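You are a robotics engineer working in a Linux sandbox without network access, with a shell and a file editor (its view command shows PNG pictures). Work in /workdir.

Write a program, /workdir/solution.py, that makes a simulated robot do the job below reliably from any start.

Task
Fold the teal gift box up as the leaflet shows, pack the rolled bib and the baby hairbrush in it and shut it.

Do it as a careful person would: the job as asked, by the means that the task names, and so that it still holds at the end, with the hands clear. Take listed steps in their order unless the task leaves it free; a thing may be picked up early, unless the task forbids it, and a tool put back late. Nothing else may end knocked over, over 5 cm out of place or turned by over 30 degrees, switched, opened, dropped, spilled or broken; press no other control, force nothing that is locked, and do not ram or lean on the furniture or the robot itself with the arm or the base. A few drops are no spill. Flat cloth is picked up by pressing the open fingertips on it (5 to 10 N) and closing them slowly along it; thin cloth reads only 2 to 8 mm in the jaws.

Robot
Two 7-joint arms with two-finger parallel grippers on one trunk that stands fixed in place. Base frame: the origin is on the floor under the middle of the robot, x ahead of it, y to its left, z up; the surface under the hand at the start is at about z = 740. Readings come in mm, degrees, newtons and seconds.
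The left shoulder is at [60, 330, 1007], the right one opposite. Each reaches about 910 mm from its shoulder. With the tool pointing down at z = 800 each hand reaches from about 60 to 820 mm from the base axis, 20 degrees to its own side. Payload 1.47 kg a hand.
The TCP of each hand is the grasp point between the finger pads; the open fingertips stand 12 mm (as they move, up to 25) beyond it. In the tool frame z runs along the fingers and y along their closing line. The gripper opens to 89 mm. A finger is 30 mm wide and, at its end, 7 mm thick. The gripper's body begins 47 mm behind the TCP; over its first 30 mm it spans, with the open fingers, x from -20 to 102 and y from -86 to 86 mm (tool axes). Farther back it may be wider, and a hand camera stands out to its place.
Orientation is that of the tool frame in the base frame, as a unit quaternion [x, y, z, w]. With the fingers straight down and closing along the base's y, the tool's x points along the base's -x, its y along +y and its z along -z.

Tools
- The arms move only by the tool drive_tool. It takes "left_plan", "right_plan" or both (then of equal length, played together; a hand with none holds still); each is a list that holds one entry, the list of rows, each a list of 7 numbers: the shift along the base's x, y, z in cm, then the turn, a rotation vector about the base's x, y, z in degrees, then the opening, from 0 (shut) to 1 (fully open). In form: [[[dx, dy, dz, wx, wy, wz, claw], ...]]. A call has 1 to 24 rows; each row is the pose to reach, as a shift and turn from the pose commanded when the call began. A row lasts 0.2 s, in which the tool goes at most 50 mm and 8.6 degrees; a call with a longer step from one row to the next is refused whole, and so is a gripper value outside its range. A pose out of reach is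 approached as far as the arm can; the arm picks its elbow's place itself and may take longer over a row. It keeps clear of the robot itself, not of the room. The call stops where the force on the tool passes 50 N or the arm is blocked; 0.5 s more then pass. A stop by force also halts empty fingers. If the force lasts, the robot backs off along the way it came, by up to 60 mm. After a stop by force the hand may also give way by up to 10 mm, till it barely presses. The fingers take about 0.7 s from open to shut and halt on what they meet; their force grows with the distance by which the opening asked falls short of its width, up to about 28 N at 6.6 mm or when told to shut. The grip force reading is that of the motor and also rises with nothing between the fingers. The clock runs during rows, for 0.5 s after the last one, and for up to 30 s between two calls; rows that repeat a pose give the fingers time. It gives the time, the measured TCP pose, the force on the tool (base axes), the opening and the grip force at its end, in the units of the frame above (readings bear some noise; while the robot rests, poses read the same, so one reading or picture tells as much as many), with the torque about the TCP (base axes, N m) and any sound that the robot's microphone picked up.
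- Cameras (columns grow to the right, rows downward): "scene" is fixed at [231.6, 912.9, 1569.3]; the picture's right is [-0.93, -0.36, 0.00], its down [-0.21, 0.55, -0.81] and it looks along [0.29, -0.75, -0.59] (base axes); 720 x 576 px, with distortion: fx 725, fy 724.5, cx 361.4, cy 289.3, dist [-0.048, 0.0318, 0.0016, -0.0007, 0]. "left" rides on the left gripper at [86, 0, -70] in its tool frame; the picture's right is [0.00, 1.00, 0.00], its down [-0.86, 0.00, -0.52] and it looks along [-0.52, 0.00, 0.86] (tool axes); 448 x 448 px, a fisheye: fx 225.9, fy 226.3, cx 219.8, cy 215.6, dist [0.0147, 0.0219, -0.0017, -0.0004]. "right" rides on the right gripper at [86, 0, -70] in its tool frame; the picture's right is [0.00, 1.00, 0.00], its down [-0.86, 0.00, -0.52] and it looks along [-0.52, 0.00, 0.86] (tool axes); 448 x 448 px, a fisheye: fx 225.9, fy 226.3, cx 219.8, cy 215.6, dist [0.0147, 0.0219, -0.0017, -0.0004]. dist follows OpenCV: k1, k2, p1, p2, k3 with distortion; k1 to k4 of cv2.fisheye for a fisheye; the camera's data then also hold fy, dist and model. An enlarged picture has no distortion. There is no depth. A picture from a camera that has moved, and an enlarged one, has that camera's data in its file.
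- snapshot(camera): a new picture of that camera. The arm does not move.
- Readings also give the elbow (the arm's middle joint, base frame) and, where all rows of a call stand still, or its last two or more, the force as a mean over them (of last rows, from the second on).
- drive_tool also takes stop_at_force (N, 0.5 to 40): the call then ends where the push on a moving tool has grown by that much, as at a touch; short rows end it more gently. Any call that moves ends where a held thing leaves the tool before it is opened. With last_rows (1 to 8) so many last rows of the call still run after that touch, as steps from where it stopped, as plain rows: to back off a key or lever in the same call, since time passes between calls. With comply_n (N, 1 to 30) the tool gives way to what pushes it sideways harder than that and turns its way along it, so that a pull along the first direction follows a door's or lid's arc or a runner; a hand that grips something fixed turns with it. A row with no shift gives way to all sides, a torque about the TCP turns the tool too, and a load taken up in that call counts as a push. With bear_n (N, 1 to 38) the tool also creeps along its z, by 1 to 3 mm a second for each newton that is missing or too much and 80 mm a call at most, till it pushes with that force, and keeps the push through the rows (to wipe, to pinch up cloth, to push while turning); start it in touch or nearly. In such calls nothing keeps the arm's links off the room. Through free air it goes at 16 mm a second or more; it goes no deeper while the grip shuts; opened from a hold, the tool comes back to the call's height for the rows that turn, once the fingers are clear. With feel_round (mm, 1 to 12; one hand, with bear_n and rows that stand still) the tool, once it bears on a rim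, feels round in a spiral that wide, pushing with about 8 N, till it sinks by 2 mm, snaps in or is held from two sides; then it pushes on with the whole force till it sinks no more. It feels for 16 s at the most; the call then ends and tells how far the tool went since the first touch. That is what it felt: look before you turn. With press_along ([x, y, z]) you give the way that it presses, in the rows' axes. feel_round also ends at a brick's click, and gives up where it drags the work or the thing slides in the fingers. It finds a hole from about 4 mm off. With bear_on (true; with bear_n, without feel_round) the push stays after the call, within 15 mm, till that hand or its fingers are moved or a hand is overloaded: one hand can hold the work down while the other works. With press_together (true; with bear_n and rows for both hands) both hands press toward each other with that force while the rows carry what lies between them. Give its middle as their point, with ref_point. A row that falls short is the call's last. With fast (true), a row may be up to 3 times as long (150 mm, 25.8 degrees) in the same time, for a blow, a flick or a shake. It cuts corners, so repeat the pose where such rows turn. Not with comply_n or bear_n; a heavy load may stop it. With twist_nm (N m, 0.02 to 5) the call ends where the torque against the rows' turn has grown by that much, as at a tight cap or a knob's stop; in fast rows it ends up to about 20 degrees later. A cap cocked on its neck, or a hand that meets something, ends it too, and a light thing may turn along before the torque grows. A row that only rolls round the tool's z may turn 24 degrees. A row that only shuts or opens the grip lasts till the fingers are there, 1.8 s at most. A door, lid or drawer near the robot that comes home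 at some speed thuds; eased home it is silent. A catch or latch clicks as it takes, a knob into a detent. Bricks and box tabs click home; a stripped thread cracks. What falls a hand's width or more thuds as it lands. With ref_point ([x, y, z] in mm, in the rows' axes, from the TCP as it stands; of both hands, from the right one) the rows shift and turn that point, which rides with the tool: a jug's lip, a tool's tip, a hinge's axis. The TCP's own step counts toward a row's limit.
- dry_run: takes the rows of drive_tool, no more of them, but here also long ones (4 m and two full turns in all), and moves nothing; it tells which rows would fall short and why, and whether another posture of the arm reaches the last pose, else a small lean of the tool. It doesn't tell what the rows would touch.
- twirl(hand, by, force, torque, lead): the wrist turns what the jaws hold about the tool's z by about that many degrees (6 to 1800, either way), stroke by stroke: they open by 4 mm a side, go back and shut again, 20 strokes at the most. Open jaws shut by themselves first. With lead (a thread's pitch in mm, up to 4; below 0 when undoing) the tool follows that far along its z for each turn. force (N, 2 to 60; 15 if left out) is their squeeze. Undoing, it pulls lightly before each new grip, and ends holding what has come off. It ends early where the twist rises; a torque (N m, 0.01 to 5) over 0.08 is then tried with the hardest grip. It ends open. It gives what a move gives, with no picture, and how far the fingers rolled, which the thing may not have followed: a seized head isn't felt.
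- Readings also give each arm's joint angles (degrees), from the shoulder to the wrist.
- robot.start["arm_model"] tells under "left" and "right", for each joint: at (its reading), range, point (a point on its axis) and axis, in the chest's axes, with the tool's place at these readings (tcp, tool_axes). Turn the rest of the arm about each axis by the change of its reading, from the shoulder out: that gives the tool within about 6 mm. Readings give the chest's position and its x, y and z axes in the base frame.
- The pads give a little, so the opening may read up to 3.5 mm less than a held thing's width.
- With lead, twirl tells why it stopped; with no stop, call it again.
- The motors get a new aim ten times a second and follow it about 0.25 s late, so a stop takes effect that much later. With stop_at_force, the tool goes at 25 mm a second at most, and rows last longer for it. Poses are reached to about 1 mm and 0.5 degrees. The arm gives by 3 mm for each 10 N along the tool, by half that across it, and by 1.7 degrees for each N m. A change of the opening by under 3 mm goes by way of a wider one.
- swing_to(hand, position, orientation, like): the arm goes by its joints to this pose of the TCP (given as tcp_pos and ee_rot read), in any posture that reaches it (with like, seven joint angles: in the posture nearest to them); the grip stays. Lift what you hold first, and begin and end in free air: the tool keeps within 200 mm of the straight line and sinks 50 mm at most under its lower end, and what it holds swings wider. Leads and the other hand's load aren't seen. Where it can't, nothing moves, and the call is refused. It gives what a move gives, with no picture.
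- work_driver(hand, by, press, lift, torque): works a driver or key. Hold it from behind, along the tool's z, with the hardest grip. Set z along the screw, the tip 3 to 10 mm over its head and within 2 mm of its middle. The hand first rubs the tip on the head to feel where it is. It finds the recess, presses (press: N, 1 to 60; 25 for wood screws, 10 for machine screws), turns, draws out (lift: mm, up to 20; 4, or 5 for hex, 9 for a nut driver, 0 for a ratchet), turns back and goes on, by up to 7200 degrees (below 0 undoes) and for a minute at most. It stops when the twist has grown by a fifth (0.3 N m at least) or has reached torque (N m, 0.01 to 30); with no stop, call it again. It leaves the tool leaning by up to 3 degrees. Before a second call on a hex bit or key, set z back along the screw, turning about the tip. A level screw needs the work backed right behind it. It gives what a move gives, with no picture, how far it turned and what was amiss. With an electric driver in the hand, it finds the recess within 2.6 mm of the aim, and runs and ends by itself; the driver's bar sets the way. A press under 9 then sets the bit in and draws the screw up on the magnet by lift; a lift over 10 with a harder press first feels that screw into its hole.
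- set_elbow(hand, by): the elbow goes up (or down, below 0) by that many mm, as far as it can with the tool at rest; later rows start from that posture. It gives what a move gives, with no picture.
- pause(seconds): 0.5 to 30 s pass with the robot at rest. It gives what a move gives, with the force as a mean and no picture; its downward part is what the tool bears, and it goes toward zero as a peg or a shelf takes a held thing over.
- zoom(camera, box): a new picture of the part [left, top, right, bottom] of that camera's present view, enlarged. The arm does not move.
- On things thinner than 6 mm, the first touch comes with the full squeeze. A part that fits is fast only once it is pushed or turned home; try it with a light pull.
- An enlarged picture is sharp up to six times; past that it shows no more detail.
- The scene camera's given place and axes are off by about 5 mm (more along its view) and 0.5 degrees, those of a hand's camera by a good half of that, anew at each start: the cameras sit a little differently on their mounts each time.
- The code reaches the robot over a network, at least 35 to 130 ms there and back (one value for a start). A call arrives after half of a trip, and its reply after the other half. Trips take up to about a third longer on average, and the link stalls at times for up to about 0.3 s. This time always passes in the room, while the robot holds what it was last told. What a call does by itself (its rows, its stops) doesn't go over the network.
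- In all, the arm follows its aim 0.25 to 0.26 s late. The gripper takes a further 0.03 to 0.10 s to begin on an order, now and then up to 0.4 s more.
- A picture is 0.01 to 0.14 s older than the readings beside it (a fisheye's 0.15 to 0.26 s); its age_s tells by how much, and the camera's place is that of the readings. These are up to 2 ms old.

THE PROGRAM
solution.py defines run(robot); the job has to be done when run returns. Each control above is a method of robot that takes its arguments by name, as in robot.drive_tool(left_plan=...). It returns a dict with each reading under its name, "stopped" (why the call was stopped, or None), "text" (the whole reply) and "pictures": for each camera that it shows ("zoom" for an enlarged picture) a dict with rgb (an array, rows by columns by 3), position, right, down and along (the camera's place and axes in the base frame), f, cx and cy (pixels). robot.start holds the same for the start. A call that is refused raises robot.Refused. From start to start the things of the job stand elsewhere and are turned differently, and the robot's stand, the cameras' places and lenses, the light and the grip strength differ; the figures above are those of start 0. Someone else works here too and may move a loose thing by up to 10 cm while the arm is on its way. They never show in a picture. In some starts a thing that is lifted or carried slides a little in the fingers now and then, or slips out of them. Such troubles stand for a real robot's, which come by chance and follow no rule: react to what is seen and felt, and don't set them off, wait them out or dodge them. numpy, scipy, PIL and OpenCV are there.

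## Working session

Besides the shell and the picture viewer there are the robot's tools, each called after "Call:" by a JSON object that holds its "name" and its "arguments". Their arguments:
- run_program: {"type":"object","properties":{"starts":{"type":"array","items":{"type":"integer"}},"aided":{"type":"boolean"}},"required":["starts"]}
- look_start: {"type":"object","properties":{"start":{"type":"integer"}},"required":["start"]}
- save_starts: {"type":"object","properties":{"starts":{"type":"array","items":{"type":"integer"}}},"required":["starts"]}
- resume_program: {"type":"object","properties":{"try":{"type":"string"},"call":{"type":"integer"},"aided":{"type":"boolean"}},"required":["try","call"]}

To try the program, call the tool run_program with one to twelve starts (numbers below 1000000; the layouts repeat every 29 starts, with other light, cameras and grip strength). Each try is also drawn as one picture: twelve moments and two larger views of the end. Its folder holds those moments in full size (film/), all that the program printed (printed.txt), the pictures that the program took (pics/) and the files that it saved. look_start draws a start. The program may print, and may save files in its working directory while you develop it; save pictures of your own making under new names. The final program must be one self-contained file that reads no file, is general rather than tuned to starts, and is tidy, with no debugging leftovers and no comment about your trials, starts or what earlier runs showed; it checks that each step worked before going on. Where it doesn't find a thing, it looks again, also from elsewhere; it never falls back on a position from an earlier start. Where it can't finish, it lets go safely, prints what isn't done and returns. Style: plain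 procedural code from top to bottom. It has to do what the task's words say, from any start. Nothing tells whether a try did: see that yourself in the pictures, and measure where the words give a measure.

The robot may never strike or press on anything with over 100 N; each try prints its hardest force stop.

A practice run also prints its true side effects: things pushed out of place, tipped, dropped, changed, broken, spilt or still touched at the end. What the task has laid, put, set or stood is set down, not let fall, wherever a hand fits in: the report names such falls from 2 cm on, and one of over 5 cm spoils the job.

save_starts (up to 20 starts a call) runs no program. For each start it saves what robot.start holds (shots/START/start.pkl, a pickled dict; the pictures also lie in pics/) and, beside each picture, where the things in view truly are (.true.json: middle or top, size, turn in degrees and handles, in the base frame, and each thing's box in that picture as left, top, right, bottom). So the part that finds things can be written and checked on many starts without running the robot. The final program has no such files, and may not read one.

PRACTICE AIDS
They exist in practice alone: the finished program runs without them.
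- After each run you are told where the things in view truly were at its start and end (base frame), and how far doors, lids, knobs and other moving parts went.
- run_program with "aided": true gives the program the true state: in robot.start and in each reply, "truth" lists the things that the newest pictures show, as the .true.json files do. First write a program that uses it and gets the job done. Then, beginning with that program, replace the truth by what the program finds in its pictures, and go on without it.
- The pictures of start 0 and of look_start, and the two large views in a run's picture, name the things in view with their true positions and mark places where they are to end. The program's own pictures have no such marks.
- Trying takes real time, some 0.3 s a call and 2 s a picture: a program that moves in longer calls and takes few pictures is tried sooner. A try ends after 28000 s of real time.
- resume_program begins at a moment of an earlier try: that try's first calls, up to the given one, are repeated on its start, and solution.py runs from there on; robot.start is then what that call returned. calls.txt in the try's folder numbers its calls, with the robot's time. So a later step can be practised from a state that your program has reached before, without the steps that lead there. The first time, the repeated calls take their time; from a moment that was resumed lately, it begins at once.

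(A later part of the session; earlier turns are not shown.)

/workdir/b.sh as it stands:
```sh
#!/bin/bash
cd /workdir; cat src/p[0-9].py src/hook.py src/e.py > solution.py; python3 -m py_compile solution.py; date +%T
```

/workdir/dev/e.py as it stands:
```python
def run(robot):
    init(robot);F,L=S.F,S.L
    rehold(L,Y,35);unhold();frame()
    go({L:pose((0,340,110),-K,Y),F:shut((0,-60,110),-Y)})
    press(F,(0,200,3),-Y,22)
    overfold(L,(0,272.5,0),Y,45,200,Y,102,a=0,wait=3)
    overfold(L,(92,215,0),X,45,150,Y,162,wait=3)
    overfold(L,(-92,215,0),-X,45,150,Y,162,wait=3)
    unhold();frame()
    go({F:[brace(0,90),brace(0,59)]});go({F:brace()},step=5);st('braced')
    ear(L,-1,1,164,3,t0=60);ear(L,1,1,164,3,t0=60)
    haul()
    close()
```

```bash
cd /workdir; cat src/p4.py
```

```text
# ---------------------------------------------------------------- folding

def edge_at(angle, length):
    """Where a panel's lower outer corner is, out from its hinge and above the table."""
    return vec(length * cos(angle) + 1.5 * sin(angle), 1.5 + length * sin(angle) - 1.5 * cos(angle))


def lift_edge(hand, at, out, length, torque, end, springy=16, push=16, rise=0):
    """Start a flat panel's fold: a finger pushes on its cut edge toward the hinge and climbs,
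    so that friction takes the edge along. at(out, up) gives the finger's pose. The wall on
    which the panel hangs may rise with it by an angle."""
    holder, touch, trim = S.pin.hand, length + 6, 0

    def leaning(n):
        return {hand: loaded(hand, at(touch - trim, 0), Z * 2 + out * n), holder: pinning(-out * n * .7)}

    move({hand: [at(touch + 9, 90), at(touch + 9, 3)]}, free=True)
    for _ in range(3):
        move({hand: [at(touch + 7, 1), at(touch + 6, 0), loaded(hand, at(touch + 5, 0), Z * 2),
                     loaded(hand, at(touch + 2, 0), Z * 2 + out), leaning(2)[hand]], holder: pinning()})
        move(leaning(push * .6), step=2, hold=2)
        trim += np.clip((push * .6 - force(hand) @ out) / 1.4, -4, 4)
        move(leaning(push), step=2, hold=2)
        reached = 0
        for angles in ([0, 1, 2, 4, 6, 9, 12, 16, 20, 25, 30], np.linspace(30, end, 7)[1:]):
            paths = {hand: [], holder: []}
            for angle in angles:
                wall = np.interp(angle, [24, 42], [0, rise])
                effort = push * (1 - wall / 33)
                slant = wall + angle - np.degrees(np.arcsin(torque * min(1, angle / springy) / effort / length))
                load = effort * (out * cos(slant) + Z * sin(slant))
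                u, z = edge_at(wall + angle, length) + 53 * vec(cos(wall) - 1, sin(wall)) - (0, .6 * wall)
                paths[hand].append(loaded(hand, at(u + 6 - trim - sin(angle), z), load))
                paths[holder].append(pinning(-out * (load @ out) * .7))
            move(paths, hold=2)
            if force(hand) @ unit(load) < 4:
                break
            reached = angles[-1]
        move({hand: [at(touch - trim + 8, z - 5), at(touch - trim + 16, 4)], holder: pinning()},
             step=15, free=True)
        if reached:
            return


def fold_panel(name, y, length, torque, end, dwell, enough):
    """Crease a panel that lies flat by bending it to end, so that it springs back to enough."""
    hand, out = other(S.pin.hand), PANELS[name].outward
    hinge = vec(PANELS[name].hinge[0], y, 0)

    def at(u, z):
        if name == "flap":
            return pose(hinge + out * (u + 9) + Z * z, -Z, out)
        return finger(hinge + out * u + Z * z, outward(hand), 20)

    def pushing(angle):
        u, z = edge_at(angle, np.interp(angle, [80, 110], [length, length - 11]))
        load = out / max(z, 18) if angle < 60 else (out * sin(angle) - Z * cos(angle)) / np.hypot(u, z)
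        return loaded(hand, at(u + np.interp(angle, [60, 85], [12, 6]),
                               max(3, z - np.interp(angle, [60, 85, 110], [14, 11, 0]))), load * torque)

    if S.folds.get(name, 0) < 14:
        lift_edge(hand, at, out, length, torque, 48)
    else:
        move({hand: [at(length + 22, 90), at(length + 22, 4)]}, free=True)
    move({hand: [pushing(angle) for angle in (15, 22, 30, 37, 44, 52, 60)]}, hold=2)
    move({hand: [pushing(angle) for angle in (*range(70, end - 5, 10), end - 4, end)]}, hold=2)
    wait(dwell)
    clear = max(24, edge_at(end * .45, length)[0] + 14)
    move({hand: [pushing(angle) for angle in range(end - 20, min(90, end - 45), -15)]
          + [at(clear, 47), at(clear, 100)]}, free=True)
    inspect(name)
    if S.folds[name] < enough:
        raise Hitch(f"the {name} stays at only {S.folds[name]:.0f} degrees")


def fold_side(sx):
    pin(S.L, (0, 6, 3))
    fold_panel(END[sx] + " side", -6, 53, 170, 148, 7, 70)


def fold_wing(sx):
    pin(S.F, (0, 200, 3), 22)
    fold_panel(END[sx] + " wing", 215, 45, 150, 162, 3, 80)


def fold_flap():
    """The flap is creased only lightly: its spring against the front wall keeps the lid shut."""
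    pin(S.F, (0, 200, 3), 22)
    fold_panel("flap", 272.5, 45, 200, 102, 3, 42)


def sweep_ear(hand, sx, start, end, dwell):
    """Turn an ear of a standing side inward with a finger, from the angle start to end."""
    out = outward(hand)

    def at(angle, clearance=0, up=0):
        along, behind = out * cos(angle) - X * sx * sin(angle), out * sin(angle) + X * sx * cos(angle)
        radius = np.interp(angle, [20, 45, 90, 145], [49, 44, 41, 36])
        half_finger = max(15 * abs(behind[1]) + 6 * abs(behind[0]), 7 * abs(behind[1]) + 13 * abs(behind[0]))
        return finger(X * sx * 98 + out * 73.4 + along * radius + behind * (1.5 + half_finger + clearance)
                      + Z * (up + np.interp(angle, [-20, 45, 90], [4, 10, 12])), out, 20)

    move({hand: [at(start, 14, 70), at(start, 14)]}, free=True)
    angles = (-20, -10, 0, 10, 20, 30, 45, 60, 75, 90, 105, 120, 135, 148, (148 + end) / 2, end)
    move({hand: [at(angle) for angle in angles if angle >= start]}, hold=1)
    wait(dwell)
    move({hand: [at(angle) for angle in (150, 130, 110, 90, 70)] + [at(65, up=70)]}, free=True)


def fold_ear(sx, wall):
    hand = S.F if wall == "front" else S.L
    name = f"{END[sx]} {wall} ear"
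    pin(other(hand), (0, 6 if wall == "front" else -6, 3))
    sweep_ear(hand, sx, -20, 148, 2)
    S.folds[name] = 80
    inspect(name)
    if S.folds[name] < 45 or S.folds[END[sx] + " side"] < 68:
        raise Hitch(f"the {name} still stands out")
    S.folds[name] = 80


def curl_inner_wall():
    """Crease the top of the front wall while that still lies flat; standing, it has no room for it.
    Of the two hinges there, the inner one takes the crease if the wall rises a little with them."""
    pin(S.L, (0, 35, 3))
    hand, torque = S.F, 225

    def at(u, z):
        return pose((0, -85.5 - u, z), -Z, -Y)

    def chain(wall, top, length=50):
        bend = wall + top - min(top / 2, 20)
        return (53 * vec(cos(wall), sin(wall)) + 7 * vec(cos(bend), sin(bend)) + edge_at(wall + top, length))

    def on_edge(wall, top):
        u, z = chain(wall, top)
        return loaded(hand, at(u + 6, max(2, z - 14)), -Y * torque / max(z, 35) * min(1, top / 30))

    def on_face(wall, top):
        u, z = chain(wall, top, 36)
        return loaded(hand, at(u + 6, z), -(Y * sin(wall + top) + Z * cos(wall + top)) * torque / 43)

    if S.folds.get("wall top", 0) < 12:
        lift_edge(hand, lambda u, z: at(u + 56.5, z), -Y, 53.5, torque, 54, 28, 14, 13)
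    else:
        move({hand: [at(132, 90), at(132, 4)]}, free=True)
    move({hand: [on_edge(0, 12), on_edge(2, 22), on_edge(6, 32), on_edge(10, 42)], S.L: pinning(Y * 3)},
         step=6, hold=1)
    move({hand: [on_edge(10, 55), on_edge(10, 68), on_face(10, 80)]}, step=6, hold=1)
    move({hand: [on_face(8, 95), on_face(5, 110), on_face(0, 125)], S.L: pinning()}, step=6, hold=1)
    move({hand: [on_face(0, top) for top in (140, 155, 165)]}, step=6, hold=1)
    wait(6)
    move({hand: [on_face(0, top) for top in (145, 125, 105, 85)] + [at(85, 50), at(85, 95)]}, free=True)
    S.folds["inner wall"] = 6
    inspect("wall top")
    if S.folds["wall top"] < 70:
        raise Hitch("the inner wall does not stand up")


def straighten_side(sx):
    def at(x, z):
        return pose((sx * (x + 15), -50, z), -Z, X)

    move({S.F: [pose((0, -120, 100), -Z, X), at(118, 90), at(118, 38), at(104, 38)]}, free=True)
    move({S.F: at(96.5, 38)}, step=3, hold=2)
    move({S.F: [at(118, 38), at(118, 90)]}, free=True)


def astride(y, z, opening, tilt):
    """The open front hand with its outer fingertip at y, z."""
    return pose(vec(0, y, z) + opening / 2 * vec(0, cos(tilt), sin(tilt)), lean(-Y, tilt), X, opening)


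def stand_front_up():
    """Lift the front wall by the inner wall, then push it upright with the outer finger."""
    def holding(angle, opening, up=0):
        along = lean(Y, angle / 2)
        return pose(vec(0, -76.5 - 53 * cos(angle), 1.5 + 53 * sin(angle)) - along * (32 + up), along, X, opening)

    def pushing(angle, opening=88):
        tilt = np.interp(angle, [20, 60], [15, 30])
        radius, drop = np.interp(angle, [15, 60], [53, 42]), np.interp(angle, [15, 60], [11, 0])
        y = -76.5 - radius * cos(angle) - 1.5 * sin(angle) + drop * tan(tilt) / 2
        return loaded(S.F, astride(y, 1.5 + radius * sin(angle) - drop, opening, tilt),
                      -4 * (Y * sin(angle) + Z * cos(angle)))

    travel({S.F: pose((0, -130, 170), -Z, X)})
    start = min(55, S.folds.get("front wall", 0) - 15)
    if start < 10:
        for sx in END:
            straighten_side(sx)
        move({S.F: [holding(0, 50, 50), holding(0, 50)]})
        move({S.F: holding(0, 0)}, hold=4)
        move({S.F: [holding(angle, 0) for angle in (4, 10, 18, 26, 34, 40)]}, hold=3)
        move({S.F: [holding(30, 0), holding(20, 0)]})
        move({S.F: astride(-155, 40, 88, 5)}, step=8)
        move({S.F: astride(-138, 4, 88, 15)}, step=10)
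    else:
        move({S.F: [lifted(pushing(start), 70), pushing(start)]}, step=20)
    move({S.F: [pushing(angle) for angle in (15, 22, 30, 38, 46, 54, 62, 68, 74) if angle > start]},
         step=8, hold=1)
    move({S.F: [pushing(78, opening) for opening in (75, 60, 48)]}, step=8, hold=2)


def roll_inner_wall():
    """Turn the inner wall down with the inner finger and pinch it flat; True if that worked.
    Its tabs scrape over the floor, so the hand pulls as well, and rocks to ease the friction."""
    for stage in ((-85, 36, 46, 25), (-84, 32, 44, 21), (-83, 27, 42, 16), (-81, 21, 37, 9), (-80, 14, 31, 0)):
        move({S.F: loaded(S.F, astride(*stage), Z * 4)}, step=4, turn_step=3, hold=1)
        if np.linalg.norm(force(S.F)) > 30:
            return False
    move({S.F: astride(-82, 6, 30, -2)}, step=4, hold=1)
    move({S.F: S.aim[S.F]._replace(opening=0)}, hold=3)
    for tilt in (-2, 7) * 5:
        pinch = astride(-78, 6, max(9, width(S.F) - 4), tilt)._replace(opening=0)
        move({S.F: loaded(S.F, pinch, Y * 18 - Z * 3), S.L: pinning(Z * 6 - Y * 12)},
             step=5, turn_step=3, hold=2)
        if width(S.F) < 12:
            break
    move({S.F: astride(-78, 6, width(S.F), 0)._replace(opening=0), S.L: pinning()}, step=5, hold=2)
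    return width(S.F) < 12


def lock_front():
    """Stand the front wall up and roll the inner wall over the ears till its tabs click into the slots."""
    pin(S.L, (0, 35, 3))
    move({S.L: pinning()}, hold=1, bear_n=S.pin.push - 2, bear_on=True, press_along=[0, 0, -1])
    stand_front_up()
    flat = roll_inner_wall()
    move({S.F: lifted(S.aim[S.F], 2)._replace(opening=45)}, hold=2)
    move({S.F: lifted(S.aim[S.F], 75)}, free=True)
    if flat and S.clicks < 2:
        seat = finger((0, -75, 56), -Y, 0)
        travel({S.F: lifted(seat, 25)})
        move({S.F: [seat, loaded(S.F, seat, Z * 15)]}, step=5, hold=3)
        move({S.F: [seat, lifted(seat, 25)]}, step=15, free=True)
    S.folds.update({"front wall": 90, "wall top": 85, "inner wall": 95 if flat else 40})
    inspect("front wall")
    if not (flat and S.clicks and S.folds["front wall"] > 62):
        raise Hitch("the tabs did not click into their slots")
    S.folds.update({name: 89.5 for name in S.folds if "side" in name or "front" in name})
    S.locked = True


# ---------------------------------------------------------------- packing and shutting

def packed(name):
    """Whether a thing lies flat in the box, clear of where the wings and the flap come down."""
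    half_length, half_width = {"bib": (65, 23), "brush": (67, 18)}[name]
    outline = to_box(placed(rim(half_length, half_width, 0, squareness=.5), S.things[name][None], 1)[0])
    return np.all(abs(outline[:, :2] - (0, 2)) < (81, 56))


def turn_box(angle):
    """Take the box by its front wall and turn it on the table. With the leaning lid toward
    the robot, the things go in low over the sides instead of high over the lid."""
    def gripping(opening, up=0):
        return pose((0, -73, 34 + up), -Z, X, opening)

    goal = S.bench + (0, 0, angle * S.side)
    unpin()
    see_box(overview())
    travel({S.L: base_pose(vec(500, goal[1] + 280 * S.side, S.table + 240), -Z, Y * S.side),
            S.F: gripping(32, 45)})
    if move({S.F: gripping(32)}, step=15, stop_at_force=6):
        raise Hitch("a finger came down on the box")
    move({S.F: gripping(0)}, hold=3)
    if not 5 < width(S.F) < 16:
        raise Hitch("the front wall is not between the fingers")
    way = []
    for place in np.linspace(S.place, goal, 20)[1:]:
        S.place = place
        way.append(gripping(0))
    move({S.F: way}, hold=1)
    move({S.F: gripping(32)}, hold=2)
    move({S.F: gripping(32, 45)}, free=True)
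    see_box(overview())
    if np.linalg.norm(S.place - goal) > 15:
        raise Hitch("the box did not follow the hand")


def pack(name, y):
    see_box(overview())
    hover_over(name)
    bring_near(name)
    carry(name, vec(*to_base((0, y, 0))[:2], S.place[2]), 3)
    see_box(overview())
    if not packed(name):
        raise Hitch(f"the {name} does not lie well in the box")


def brace_front():
    """Lay the finger's slanting end on the front wall's outer edge: it holds the box down and back."""
    pin(S.F, (0, -78, 50), 18)


def pushing_lid(angle, deeper=0):
    """A finger on the lid's outside, with the lid at this angle from upright."""
    tilt, radius = np.interp(angle, [30, 66], [25, 0]), np.interp(angle, [0, 40], [95, 52])
    normal, lid = Y * cos(angle) + Z * sin(angle), Z * cos(angle) - Y * sin(angle)
    if angle >= 0:
        spot = vec(0, 76.5, 54.5) + lid * radius
    elif angle >= -25:
        spot = vec(0, 76.5, 1.5) + lid * np.interp(angle, [-25, 0], [174, 53 + radius])
    else:
        spot = vec(0, 76.5, 1.5) + lid * 196 + lean(Y, tilt) * 22
    tip = spot + normal * (1.5 - deeper) + (Y * cos(tilt) - Z * sin(tilt)) * 15
    return loaded(S.L, pose(tip, lean(Y, tilt), Y), normal * 200 / radius * (angle > 0))


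def push_lid(*angles, step):
    move({S.L: [pushing_lid(angle) for angle in angles]}, step=step, hold=1)
    if np.linalg.norm(force(S.L)) > 20:
        raise Hitch("the lid is jammed")


def stand_lid_up():
    """Get behind the leaning lid and push it upright, and the back wall with it."""
    angles = [angle for angle in range(-80, 1, 10) if angle > S.folds["back wall"] - 112]
    behind = pushing_lid(angles[0])
    travel({S.L: behind._replace(at=behind.at + box_axes(S.place) @ Y * 35)})
    push_lid(*angles, step=20)


def haul_lid():
    """Lift the lid off the table by a wing, which creases the back wall's foot."""
    def holding(angle, opening, up=0):
        along = lean(Y, 22 - .7 * angle)
        lid, inward = Y * cos(angle) + Z * sin(angle), Z * cos(angle) - Y * sin(angle)
        return pose(vec(-91, 76.5, 1.5) + lid * 140 + inward * 20 - along * up, along, Y, opening)

    move({S.L: [holding(0, 45, 80), holding(0, 45)]})
    move({S.L: holding(0, 0)}, hold=4)
    if width(S.L) < 1.5:
        raise Hitch("the wing is not between the fingers")
    move({S.L: [holding(angle, 0) for angle in np.linspace(0, 62, 12)[1:]]}, hold=2)
    wait(4)
    move({S.L: holding(62, 45)}, hold=2)
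    move({S.L: [holding(62, 45, 50), finger((0, 250, 230), Y)]}, free=True)
    S.folds["back wall"] = 18
    see_box([look(S.L)], "back wall")
    if S.folds["back wall"] < 9:
        raise Hitch("the lid fell back onto the table")


def raise_back():
    """Turn the back ears well in and fold the back wall up against them. Let go, it leans back."""
    brace_front()
    if S.folds.get("back wall", 0) < 9:
        for sx in END:
            sweep_ear(S.L, sx, 60, 164, 3)
            S.folds[END[sx] + " back ear"] = 95
        haul_lid()
    stand_lid_up()
    wait(3)
    move({S.L: [pushing_lid(angle) for angle in range(-10, -61, -10)]
          + [finger((0, 320, 80), Y), finger((0, 300, 230), Y)]}, step=25, free=True)
    S.folds["back wall"] = 38
    inspect("back wall", "lid")
    if S.folds["back wall"] < 22:
        raise Hitch("the back wall has not taken its crease")


def lid_gap():
    """Look by how many degrees the lid falls short of being shut."""
    unpin()
    views = overview()
    states = [{"back wall": wall, "lid": lid, "flap": np.interp(wall + lid, [145, 155, 180], [60, 112, 88])}
              for wall in (*range(30, 81, 10), 89) for lid in (*range(0, 81, 10), 85, 91)]
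    S.folds.update(min(states, key=lambda state: misfit(views, state) - (state["back wall"] + state["lid"]) / 4))
    return 180 - S.folds["back wall"] - S.folds["lid"]


def tuck_lid():
    """One hand pushes the lid over while the other backs the box and tucks the flap in."""
    def tucking(y, z, tilt=15):
        return pose(vec(0, y, z) - (Y * cos(tilt) + Z * sin(tilt)) * 15, lean(-Y, tilt), -Y)

    brace_front()
    stand_lid_up()
    push_lid(10, 20, 30, 40, step=20)
    brace, S.pin = S.pin.pose, None
    move({S.F: [brace, tucking(-89, 51, 25)]}, step=8, hold=1)
    move({S.F: [tucking(-88, 44, 25), tucking(-79, 35, 25)]}, step=5)
    push_lid(46, 52, 58, 62, 66, step=8)
    move({S.F: [tucking(-105, 60, 20), tucking(-102, 76)]}, step=20)
    for y, z in ((-90, 73), (-82, 70), (-74, 68), (-64, 67)):
        move({S.F: loaded(S.F, tucking(y, z), -Y * 3)}, step=4, hold=1)
    for angle, y in ((70, -64), (74, -64), (78, -64), (81, -66), (84, -69)):
        move({S.F: loaded(S.F, tucking(y, 67), -Y * 3)})
        push_lid(angle, step=2)
    move({S.F: [tucking(-110, 75), tucking(-105, 40, 25), tucking(-79, 35, 25)]}, step=12)


def shut_lid():
    if lid_gap() > 25:
        tuck_lid()
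    else:
        see_box([look(hand) for hand in HANDS])
        travel({S.L: lifted(pushing_lid(66), 25)})
    push_lid(84, 87, 90, step=2)
    wait(5)
    move({S.L: [pushing_lid(90, -6), pushing_lid(90, -60)]}, step=8, free=True)
    wait(3)
    if lid_gap() > 7:
        raise Hitch("the lid stands open")


# ---------------------------------------------------------------- the job

def back_off():
    """Put down what is held, let go of the card and lift both hands clear."""
    if S.pin and pins(S.pin.hand) and force(S.pin.hand)[2] > 8:
        move({S.pin.hand: S.pin.pose}, step=8)
    S.pin = None
    slipped = S.held and width(S.held.hand) < .5 * GRIPS[S.held.name][1] and S.held.hand
    if slipped:
        S.things[S.held.name][:2] = measured(slipped).at[:2]
        S.held = None
    if S.held:
        hand, origin = S.held.hand, S.held.origin
        move({hand: lifted(S.aim[hand], origin.at[2] + CARRY - S.aim[hand].at[2])})
        set_down(origin)
    for hand in HANDS:
        if S.aim[hand].opening < width(hand) - 1.5:
            move({hand: measured(hand)._replace(opening=width(hand) + 16)}, hold=3)
    for hand in sorted(HANDS, key=lambda hand: -measured(hand).at[2]):
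        up = lifted(measured(hand), max(0, S.table + 250 - measured(hand).at[2]))
        aside = np.clip(200 - up.at[1] * SIDEWAYS[hand], 0, 90) * SIDEWAYS[hand]
        move({hand: [reachable(hand, p) for p in (up, up._replace(at=up.at + Y * aside))]}, step=25, free=True)
    if slipped:
        note_things([look(slipped)])


def attempt(what, step, arguments):
    for _ in range(4):
        try:
            step(*arguments)
            return True
        except (Hitch, S.robot.Refused) as hitch:
            print(f"Could not {what}: {hitch}")
        for _ in range(3):
            try:
                back_off()
                break
            except (Hitch, S.robot.Refused) as hitch:
                print(f"While backing off: {hitch}")
    return False


STEPS = [
    ("find the blank, the bib and the hairbrush", survey),
    ("bring the blank and the things within reach", arrange),
    ("fold the far side up", fold_side, 1),
    ("fold the near side up", fold_side, -1),
    ("turn the far front ear in", fold_ear, 1, "front"),
    ("turn the near front ear in", fold_ear, -1, "front"),
    ("turn the far back ear in", fold_ear, 1, "back"),
    ("turn the near back ear in", fold_ear, -1, "back"),
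    ("crease the top of the front wall", curl_inner_wall),
    ("fold the front wall up and lock it", lock_front),
    ("fold the lid's flap", fold_flap),
    ("fold the lid's far wing", fold_wing, 1),
    ("fold the lid's near wing", fold_wing, -1),
    ("fold the back wall up", raise_back),
    ("turn the lid out of the way", turn_box, 90),
    ("pack the bib", pack, "bib", 28),
    ("pack the hairbrush", pack, "brush", -26),
    ("turn the box back", turn_box, 0),
    ("shut the lid", shut_lid)]


def run(robot):
    begin(robot)
    for number, (what, step, *arguments) in enumerate(STEPS):
        if not attempt(what, step, arguments):
            print("Not done: " + "; ".join(entry[0] for entry in STEPS[number:]))
            return
    print("The box is folded, packed and shut.")
```

```bash
cd /workdir; cat src/hook.py; cat rs.py
```

```text
import builtins, pickle, sys, traceback, base64
np.set_printoptions(precision=1, suppress=True, linewidth=200)
def vlog(*a):
    with open('verbose.txt','a') as f: builtins.print(*a,file=f)
def log(*a):
    vlog(*a)
    with open('log.txt','a') as f: builtins.print(*a,file=f)
def print(*a): log('#',*a)
TR={}
def truth():
    for t in S.last.get('truth',[]) or []: TR[t['name'].replace('teal gift box ','')]=t
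    return TR
def short(k): return k if k=='lid' else ''.join(w[0] for w in k.split())
def tname(k):
    n,f=('left','right') if S.side>0 else ('right','left')
    return k.replace('near',n).replace('far',f).replace('wing','lid wing').replace('flap','lid flap')
def tstate():
    T=truth();b=T.get('teal gift box')
    if not b: return ''
    return '|box %.0f %.0f %.0f y%.1f t%.0f '%(*to_box(b['centre']),(b['yaw']-S.place[2]+90)%180-90,b['tilt'])+' '.join('%s=%.0f'%(short(k),T[tname(k)]['now']) for k in PANELS if tname(k) in T and abs(T[tname(k)].get('now',0))>1.5)
_drive=drive
def drive(rows,options):
    try: return _drive(rows,options)
    finally:
        for l in S.last['text'].split('\n'):
            if 'reach' in l: log('   !',l[:5],l[-110:])
            elif 'hear' in l: log('   !',l[:130])
            elif ('stopped' in l and 'as was asked' not in l): (vlog if 'left the tool' in l else log)('   !',l[:130])
        if 'blocked' in S.last['text']: vlog(S.last['text'])
        f=sys._getframe(2)
        if f.f_code.co_name in('travel','push_lid'): f=f.f_back
        s='%s:%d t%.0f'%(f.f_code.co_name,f.f_lineno,S.last['time_s'])
        for h in (S.F,S.L):
            s+='|%s %.1f %.1f %.1f F %.0f %.0f %.0f'%('F' if h==S.F else 'L',*fingertip(h),*force(h))+(' w%.1f'%width(h) if width(h)>1 else '')
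        if S.held:
            t=truth().get({'bib':'rolled bib','brush':'baby hairbrush'}[S.held.name])
            if t: s+='|held %.0f %.0f %.0f t%.0f g%.0f'%(*to_box(t['centre']),t['tilt'],S.last[S.held.hand+'_grip_force'])
        vlog(s,tstate())
        with open('joints.txt','a') as jf: builtins.print(s.split('|')[0],'n',max(map(len,rows.values())),*['%s %s el %s aim-meas %s'%(h[0],np.round(S.last[h+'_joint angles']).astype(int),np.round(S.last[h+'_elbow']).astype(int),S.aim[h].at-measured(h).at) for h in rows],file=jf)
def look(hand):
    r=S.robot.snapshot(camera=hand);S.last['truth']=r.get('truth',[]);truth()
    S.npic=getattr(S,'npic',0)+1
    return make_view(hand,r['pictures'][hand],S.last)
_fit=fit_box
def fit_box(views,loose=(),calibrate=False):
    n=_fit(views,loose,calibrate);T=truth();b=T.get('teal gift box')
    f=sys._getframe(1)
    while f.f_code.co_name in('see_box','inspect','overview'): f=f.f_back
    s='  see(%s) t%.0f %s n%d mis %s'%(f.f_code.co_name,S.last['time_s'],S.place,n,' '.join('%.0f/%.0f'%tuple(mismatch(v,S.folds)[::2]) for v in views))
    if b: s+=' err %.1f %.1f y%.1f'%(*-to_box(b['centre'])[:2],-((b['yaw']-S.place[2]+90)%180-90))
    log(s,' '.join('%s=%.0f'%(short(k),S.folds[k])+('/%.0f'%T[tname(k)]['now'] if tname(k) in T else '') for k in loose))
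    return n
_ft=find_thing
def find_thing(name,views,near=None):
    p,sc=_ft(name,views,near);t=truth().get({'bib':'rolled bib','brush':'baby hairbrush'}[name])
    log('  find',name,p,'%.2f'%sc,*([] if t is None or p is None else ['err',p[:2]-t['centre'][:2],'%.0f'%((p[2]-t['yaw']+90)%180-90)]))
    return p,sc
_lg=lid_gap
def lid_gap():
    g=_lg();log('  lid gap',g,S.folds['back wall'],S.folds['lid'],tstate());return g
_cp=choose_place
def choose_place():
    r=_cp();log('  choose',*r,'edge',S.edge[0],S.edge[1].round(3),len(S.clutter));return r
_att=attempt
def attempt(what,step,arguments):
    n=[e[0] for e in STEPS].index(what)
    st={k:v for k,v in vars(S).items() if k not in('robot','last')};st['start']={k:S.robot.start[k] for k in('arm_model','chest axes','chest position')}
    st['aim']={h:tuple(p) for h,p in S.aim.items()}
    if S.pin: st['pin']=SimpleNamespace(**{**vars(S.pin),'pose':tuple(S.pin.pose)})
    pickle.dump((S.last['time_s'],st,TR),open('state%d.pkl'%n,'wb'))
    log('==',n,what,'t%.1f'%S.last['time_s'],tstate())
    try: return _att(what,step,arguments)
    except Exception: log(traceback.format_exc());return False
def resume(robot,blob,first,last=99):
    t,st,tr=pickle.loads(base64.b64decode(blob));TR.update(tr)
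    S.locked=False;S.robot,S.last=robot,robot.start;robot.start.update(st.pop('start'));vars(S).update(st)
    S.aim={h:Pose(*p) for h,p in S.aim.items()}
    if not hasattr(S,'bench'): S.bench=S.place.copy()
    if S.pin: S.pin.pose=Pose(*S.pin.pose)
    for what,step,*a in STEPS[first:last]:
        if not attempt(what,step,a): break
    log('== end',tstate())
_run=run
def run(robot):
    _run(robot);log('== end t%.0f'%S.last['time_s'],tstate())
# usage: rs.py run_prefix step [last]  -> writes src/e.py for a resume, prints try & call
import sys,glob,base64,re,pickle,os
d=glob.glob('/workdir/runs/%s*'%sys.argv[1])[0];n=int(sys.argv[2]);last=int(sys.argv[3]) if len(sys.argv)>3 else 99
b=open(f'{d}/state{n}.pkl','rb').read()
open('/workdir/src/e.py','w').write('def run(robot): resume(robot,%r,%d,%d)\n'%(base64.b64encode(b).decode(),n,last))
t=float(re.search(r'== %d .*? t([\d.]+)'%n,open(d+'/log.txt').read()).group(1))
L=open(d+'/calls.txt').read().split('\n')
print(os.path.basename(d),t,*[l[:70] for l in L if any(abs(float(x)-t)<.45 for x in re.findall(r'\d+\.\d+',l)[:1])],sep='\n')
os.system('/workdir/b.sh')
```

```bash
cd /workdir; echo > src/e.py; ./b.sh
```

```text
03:36:14
```

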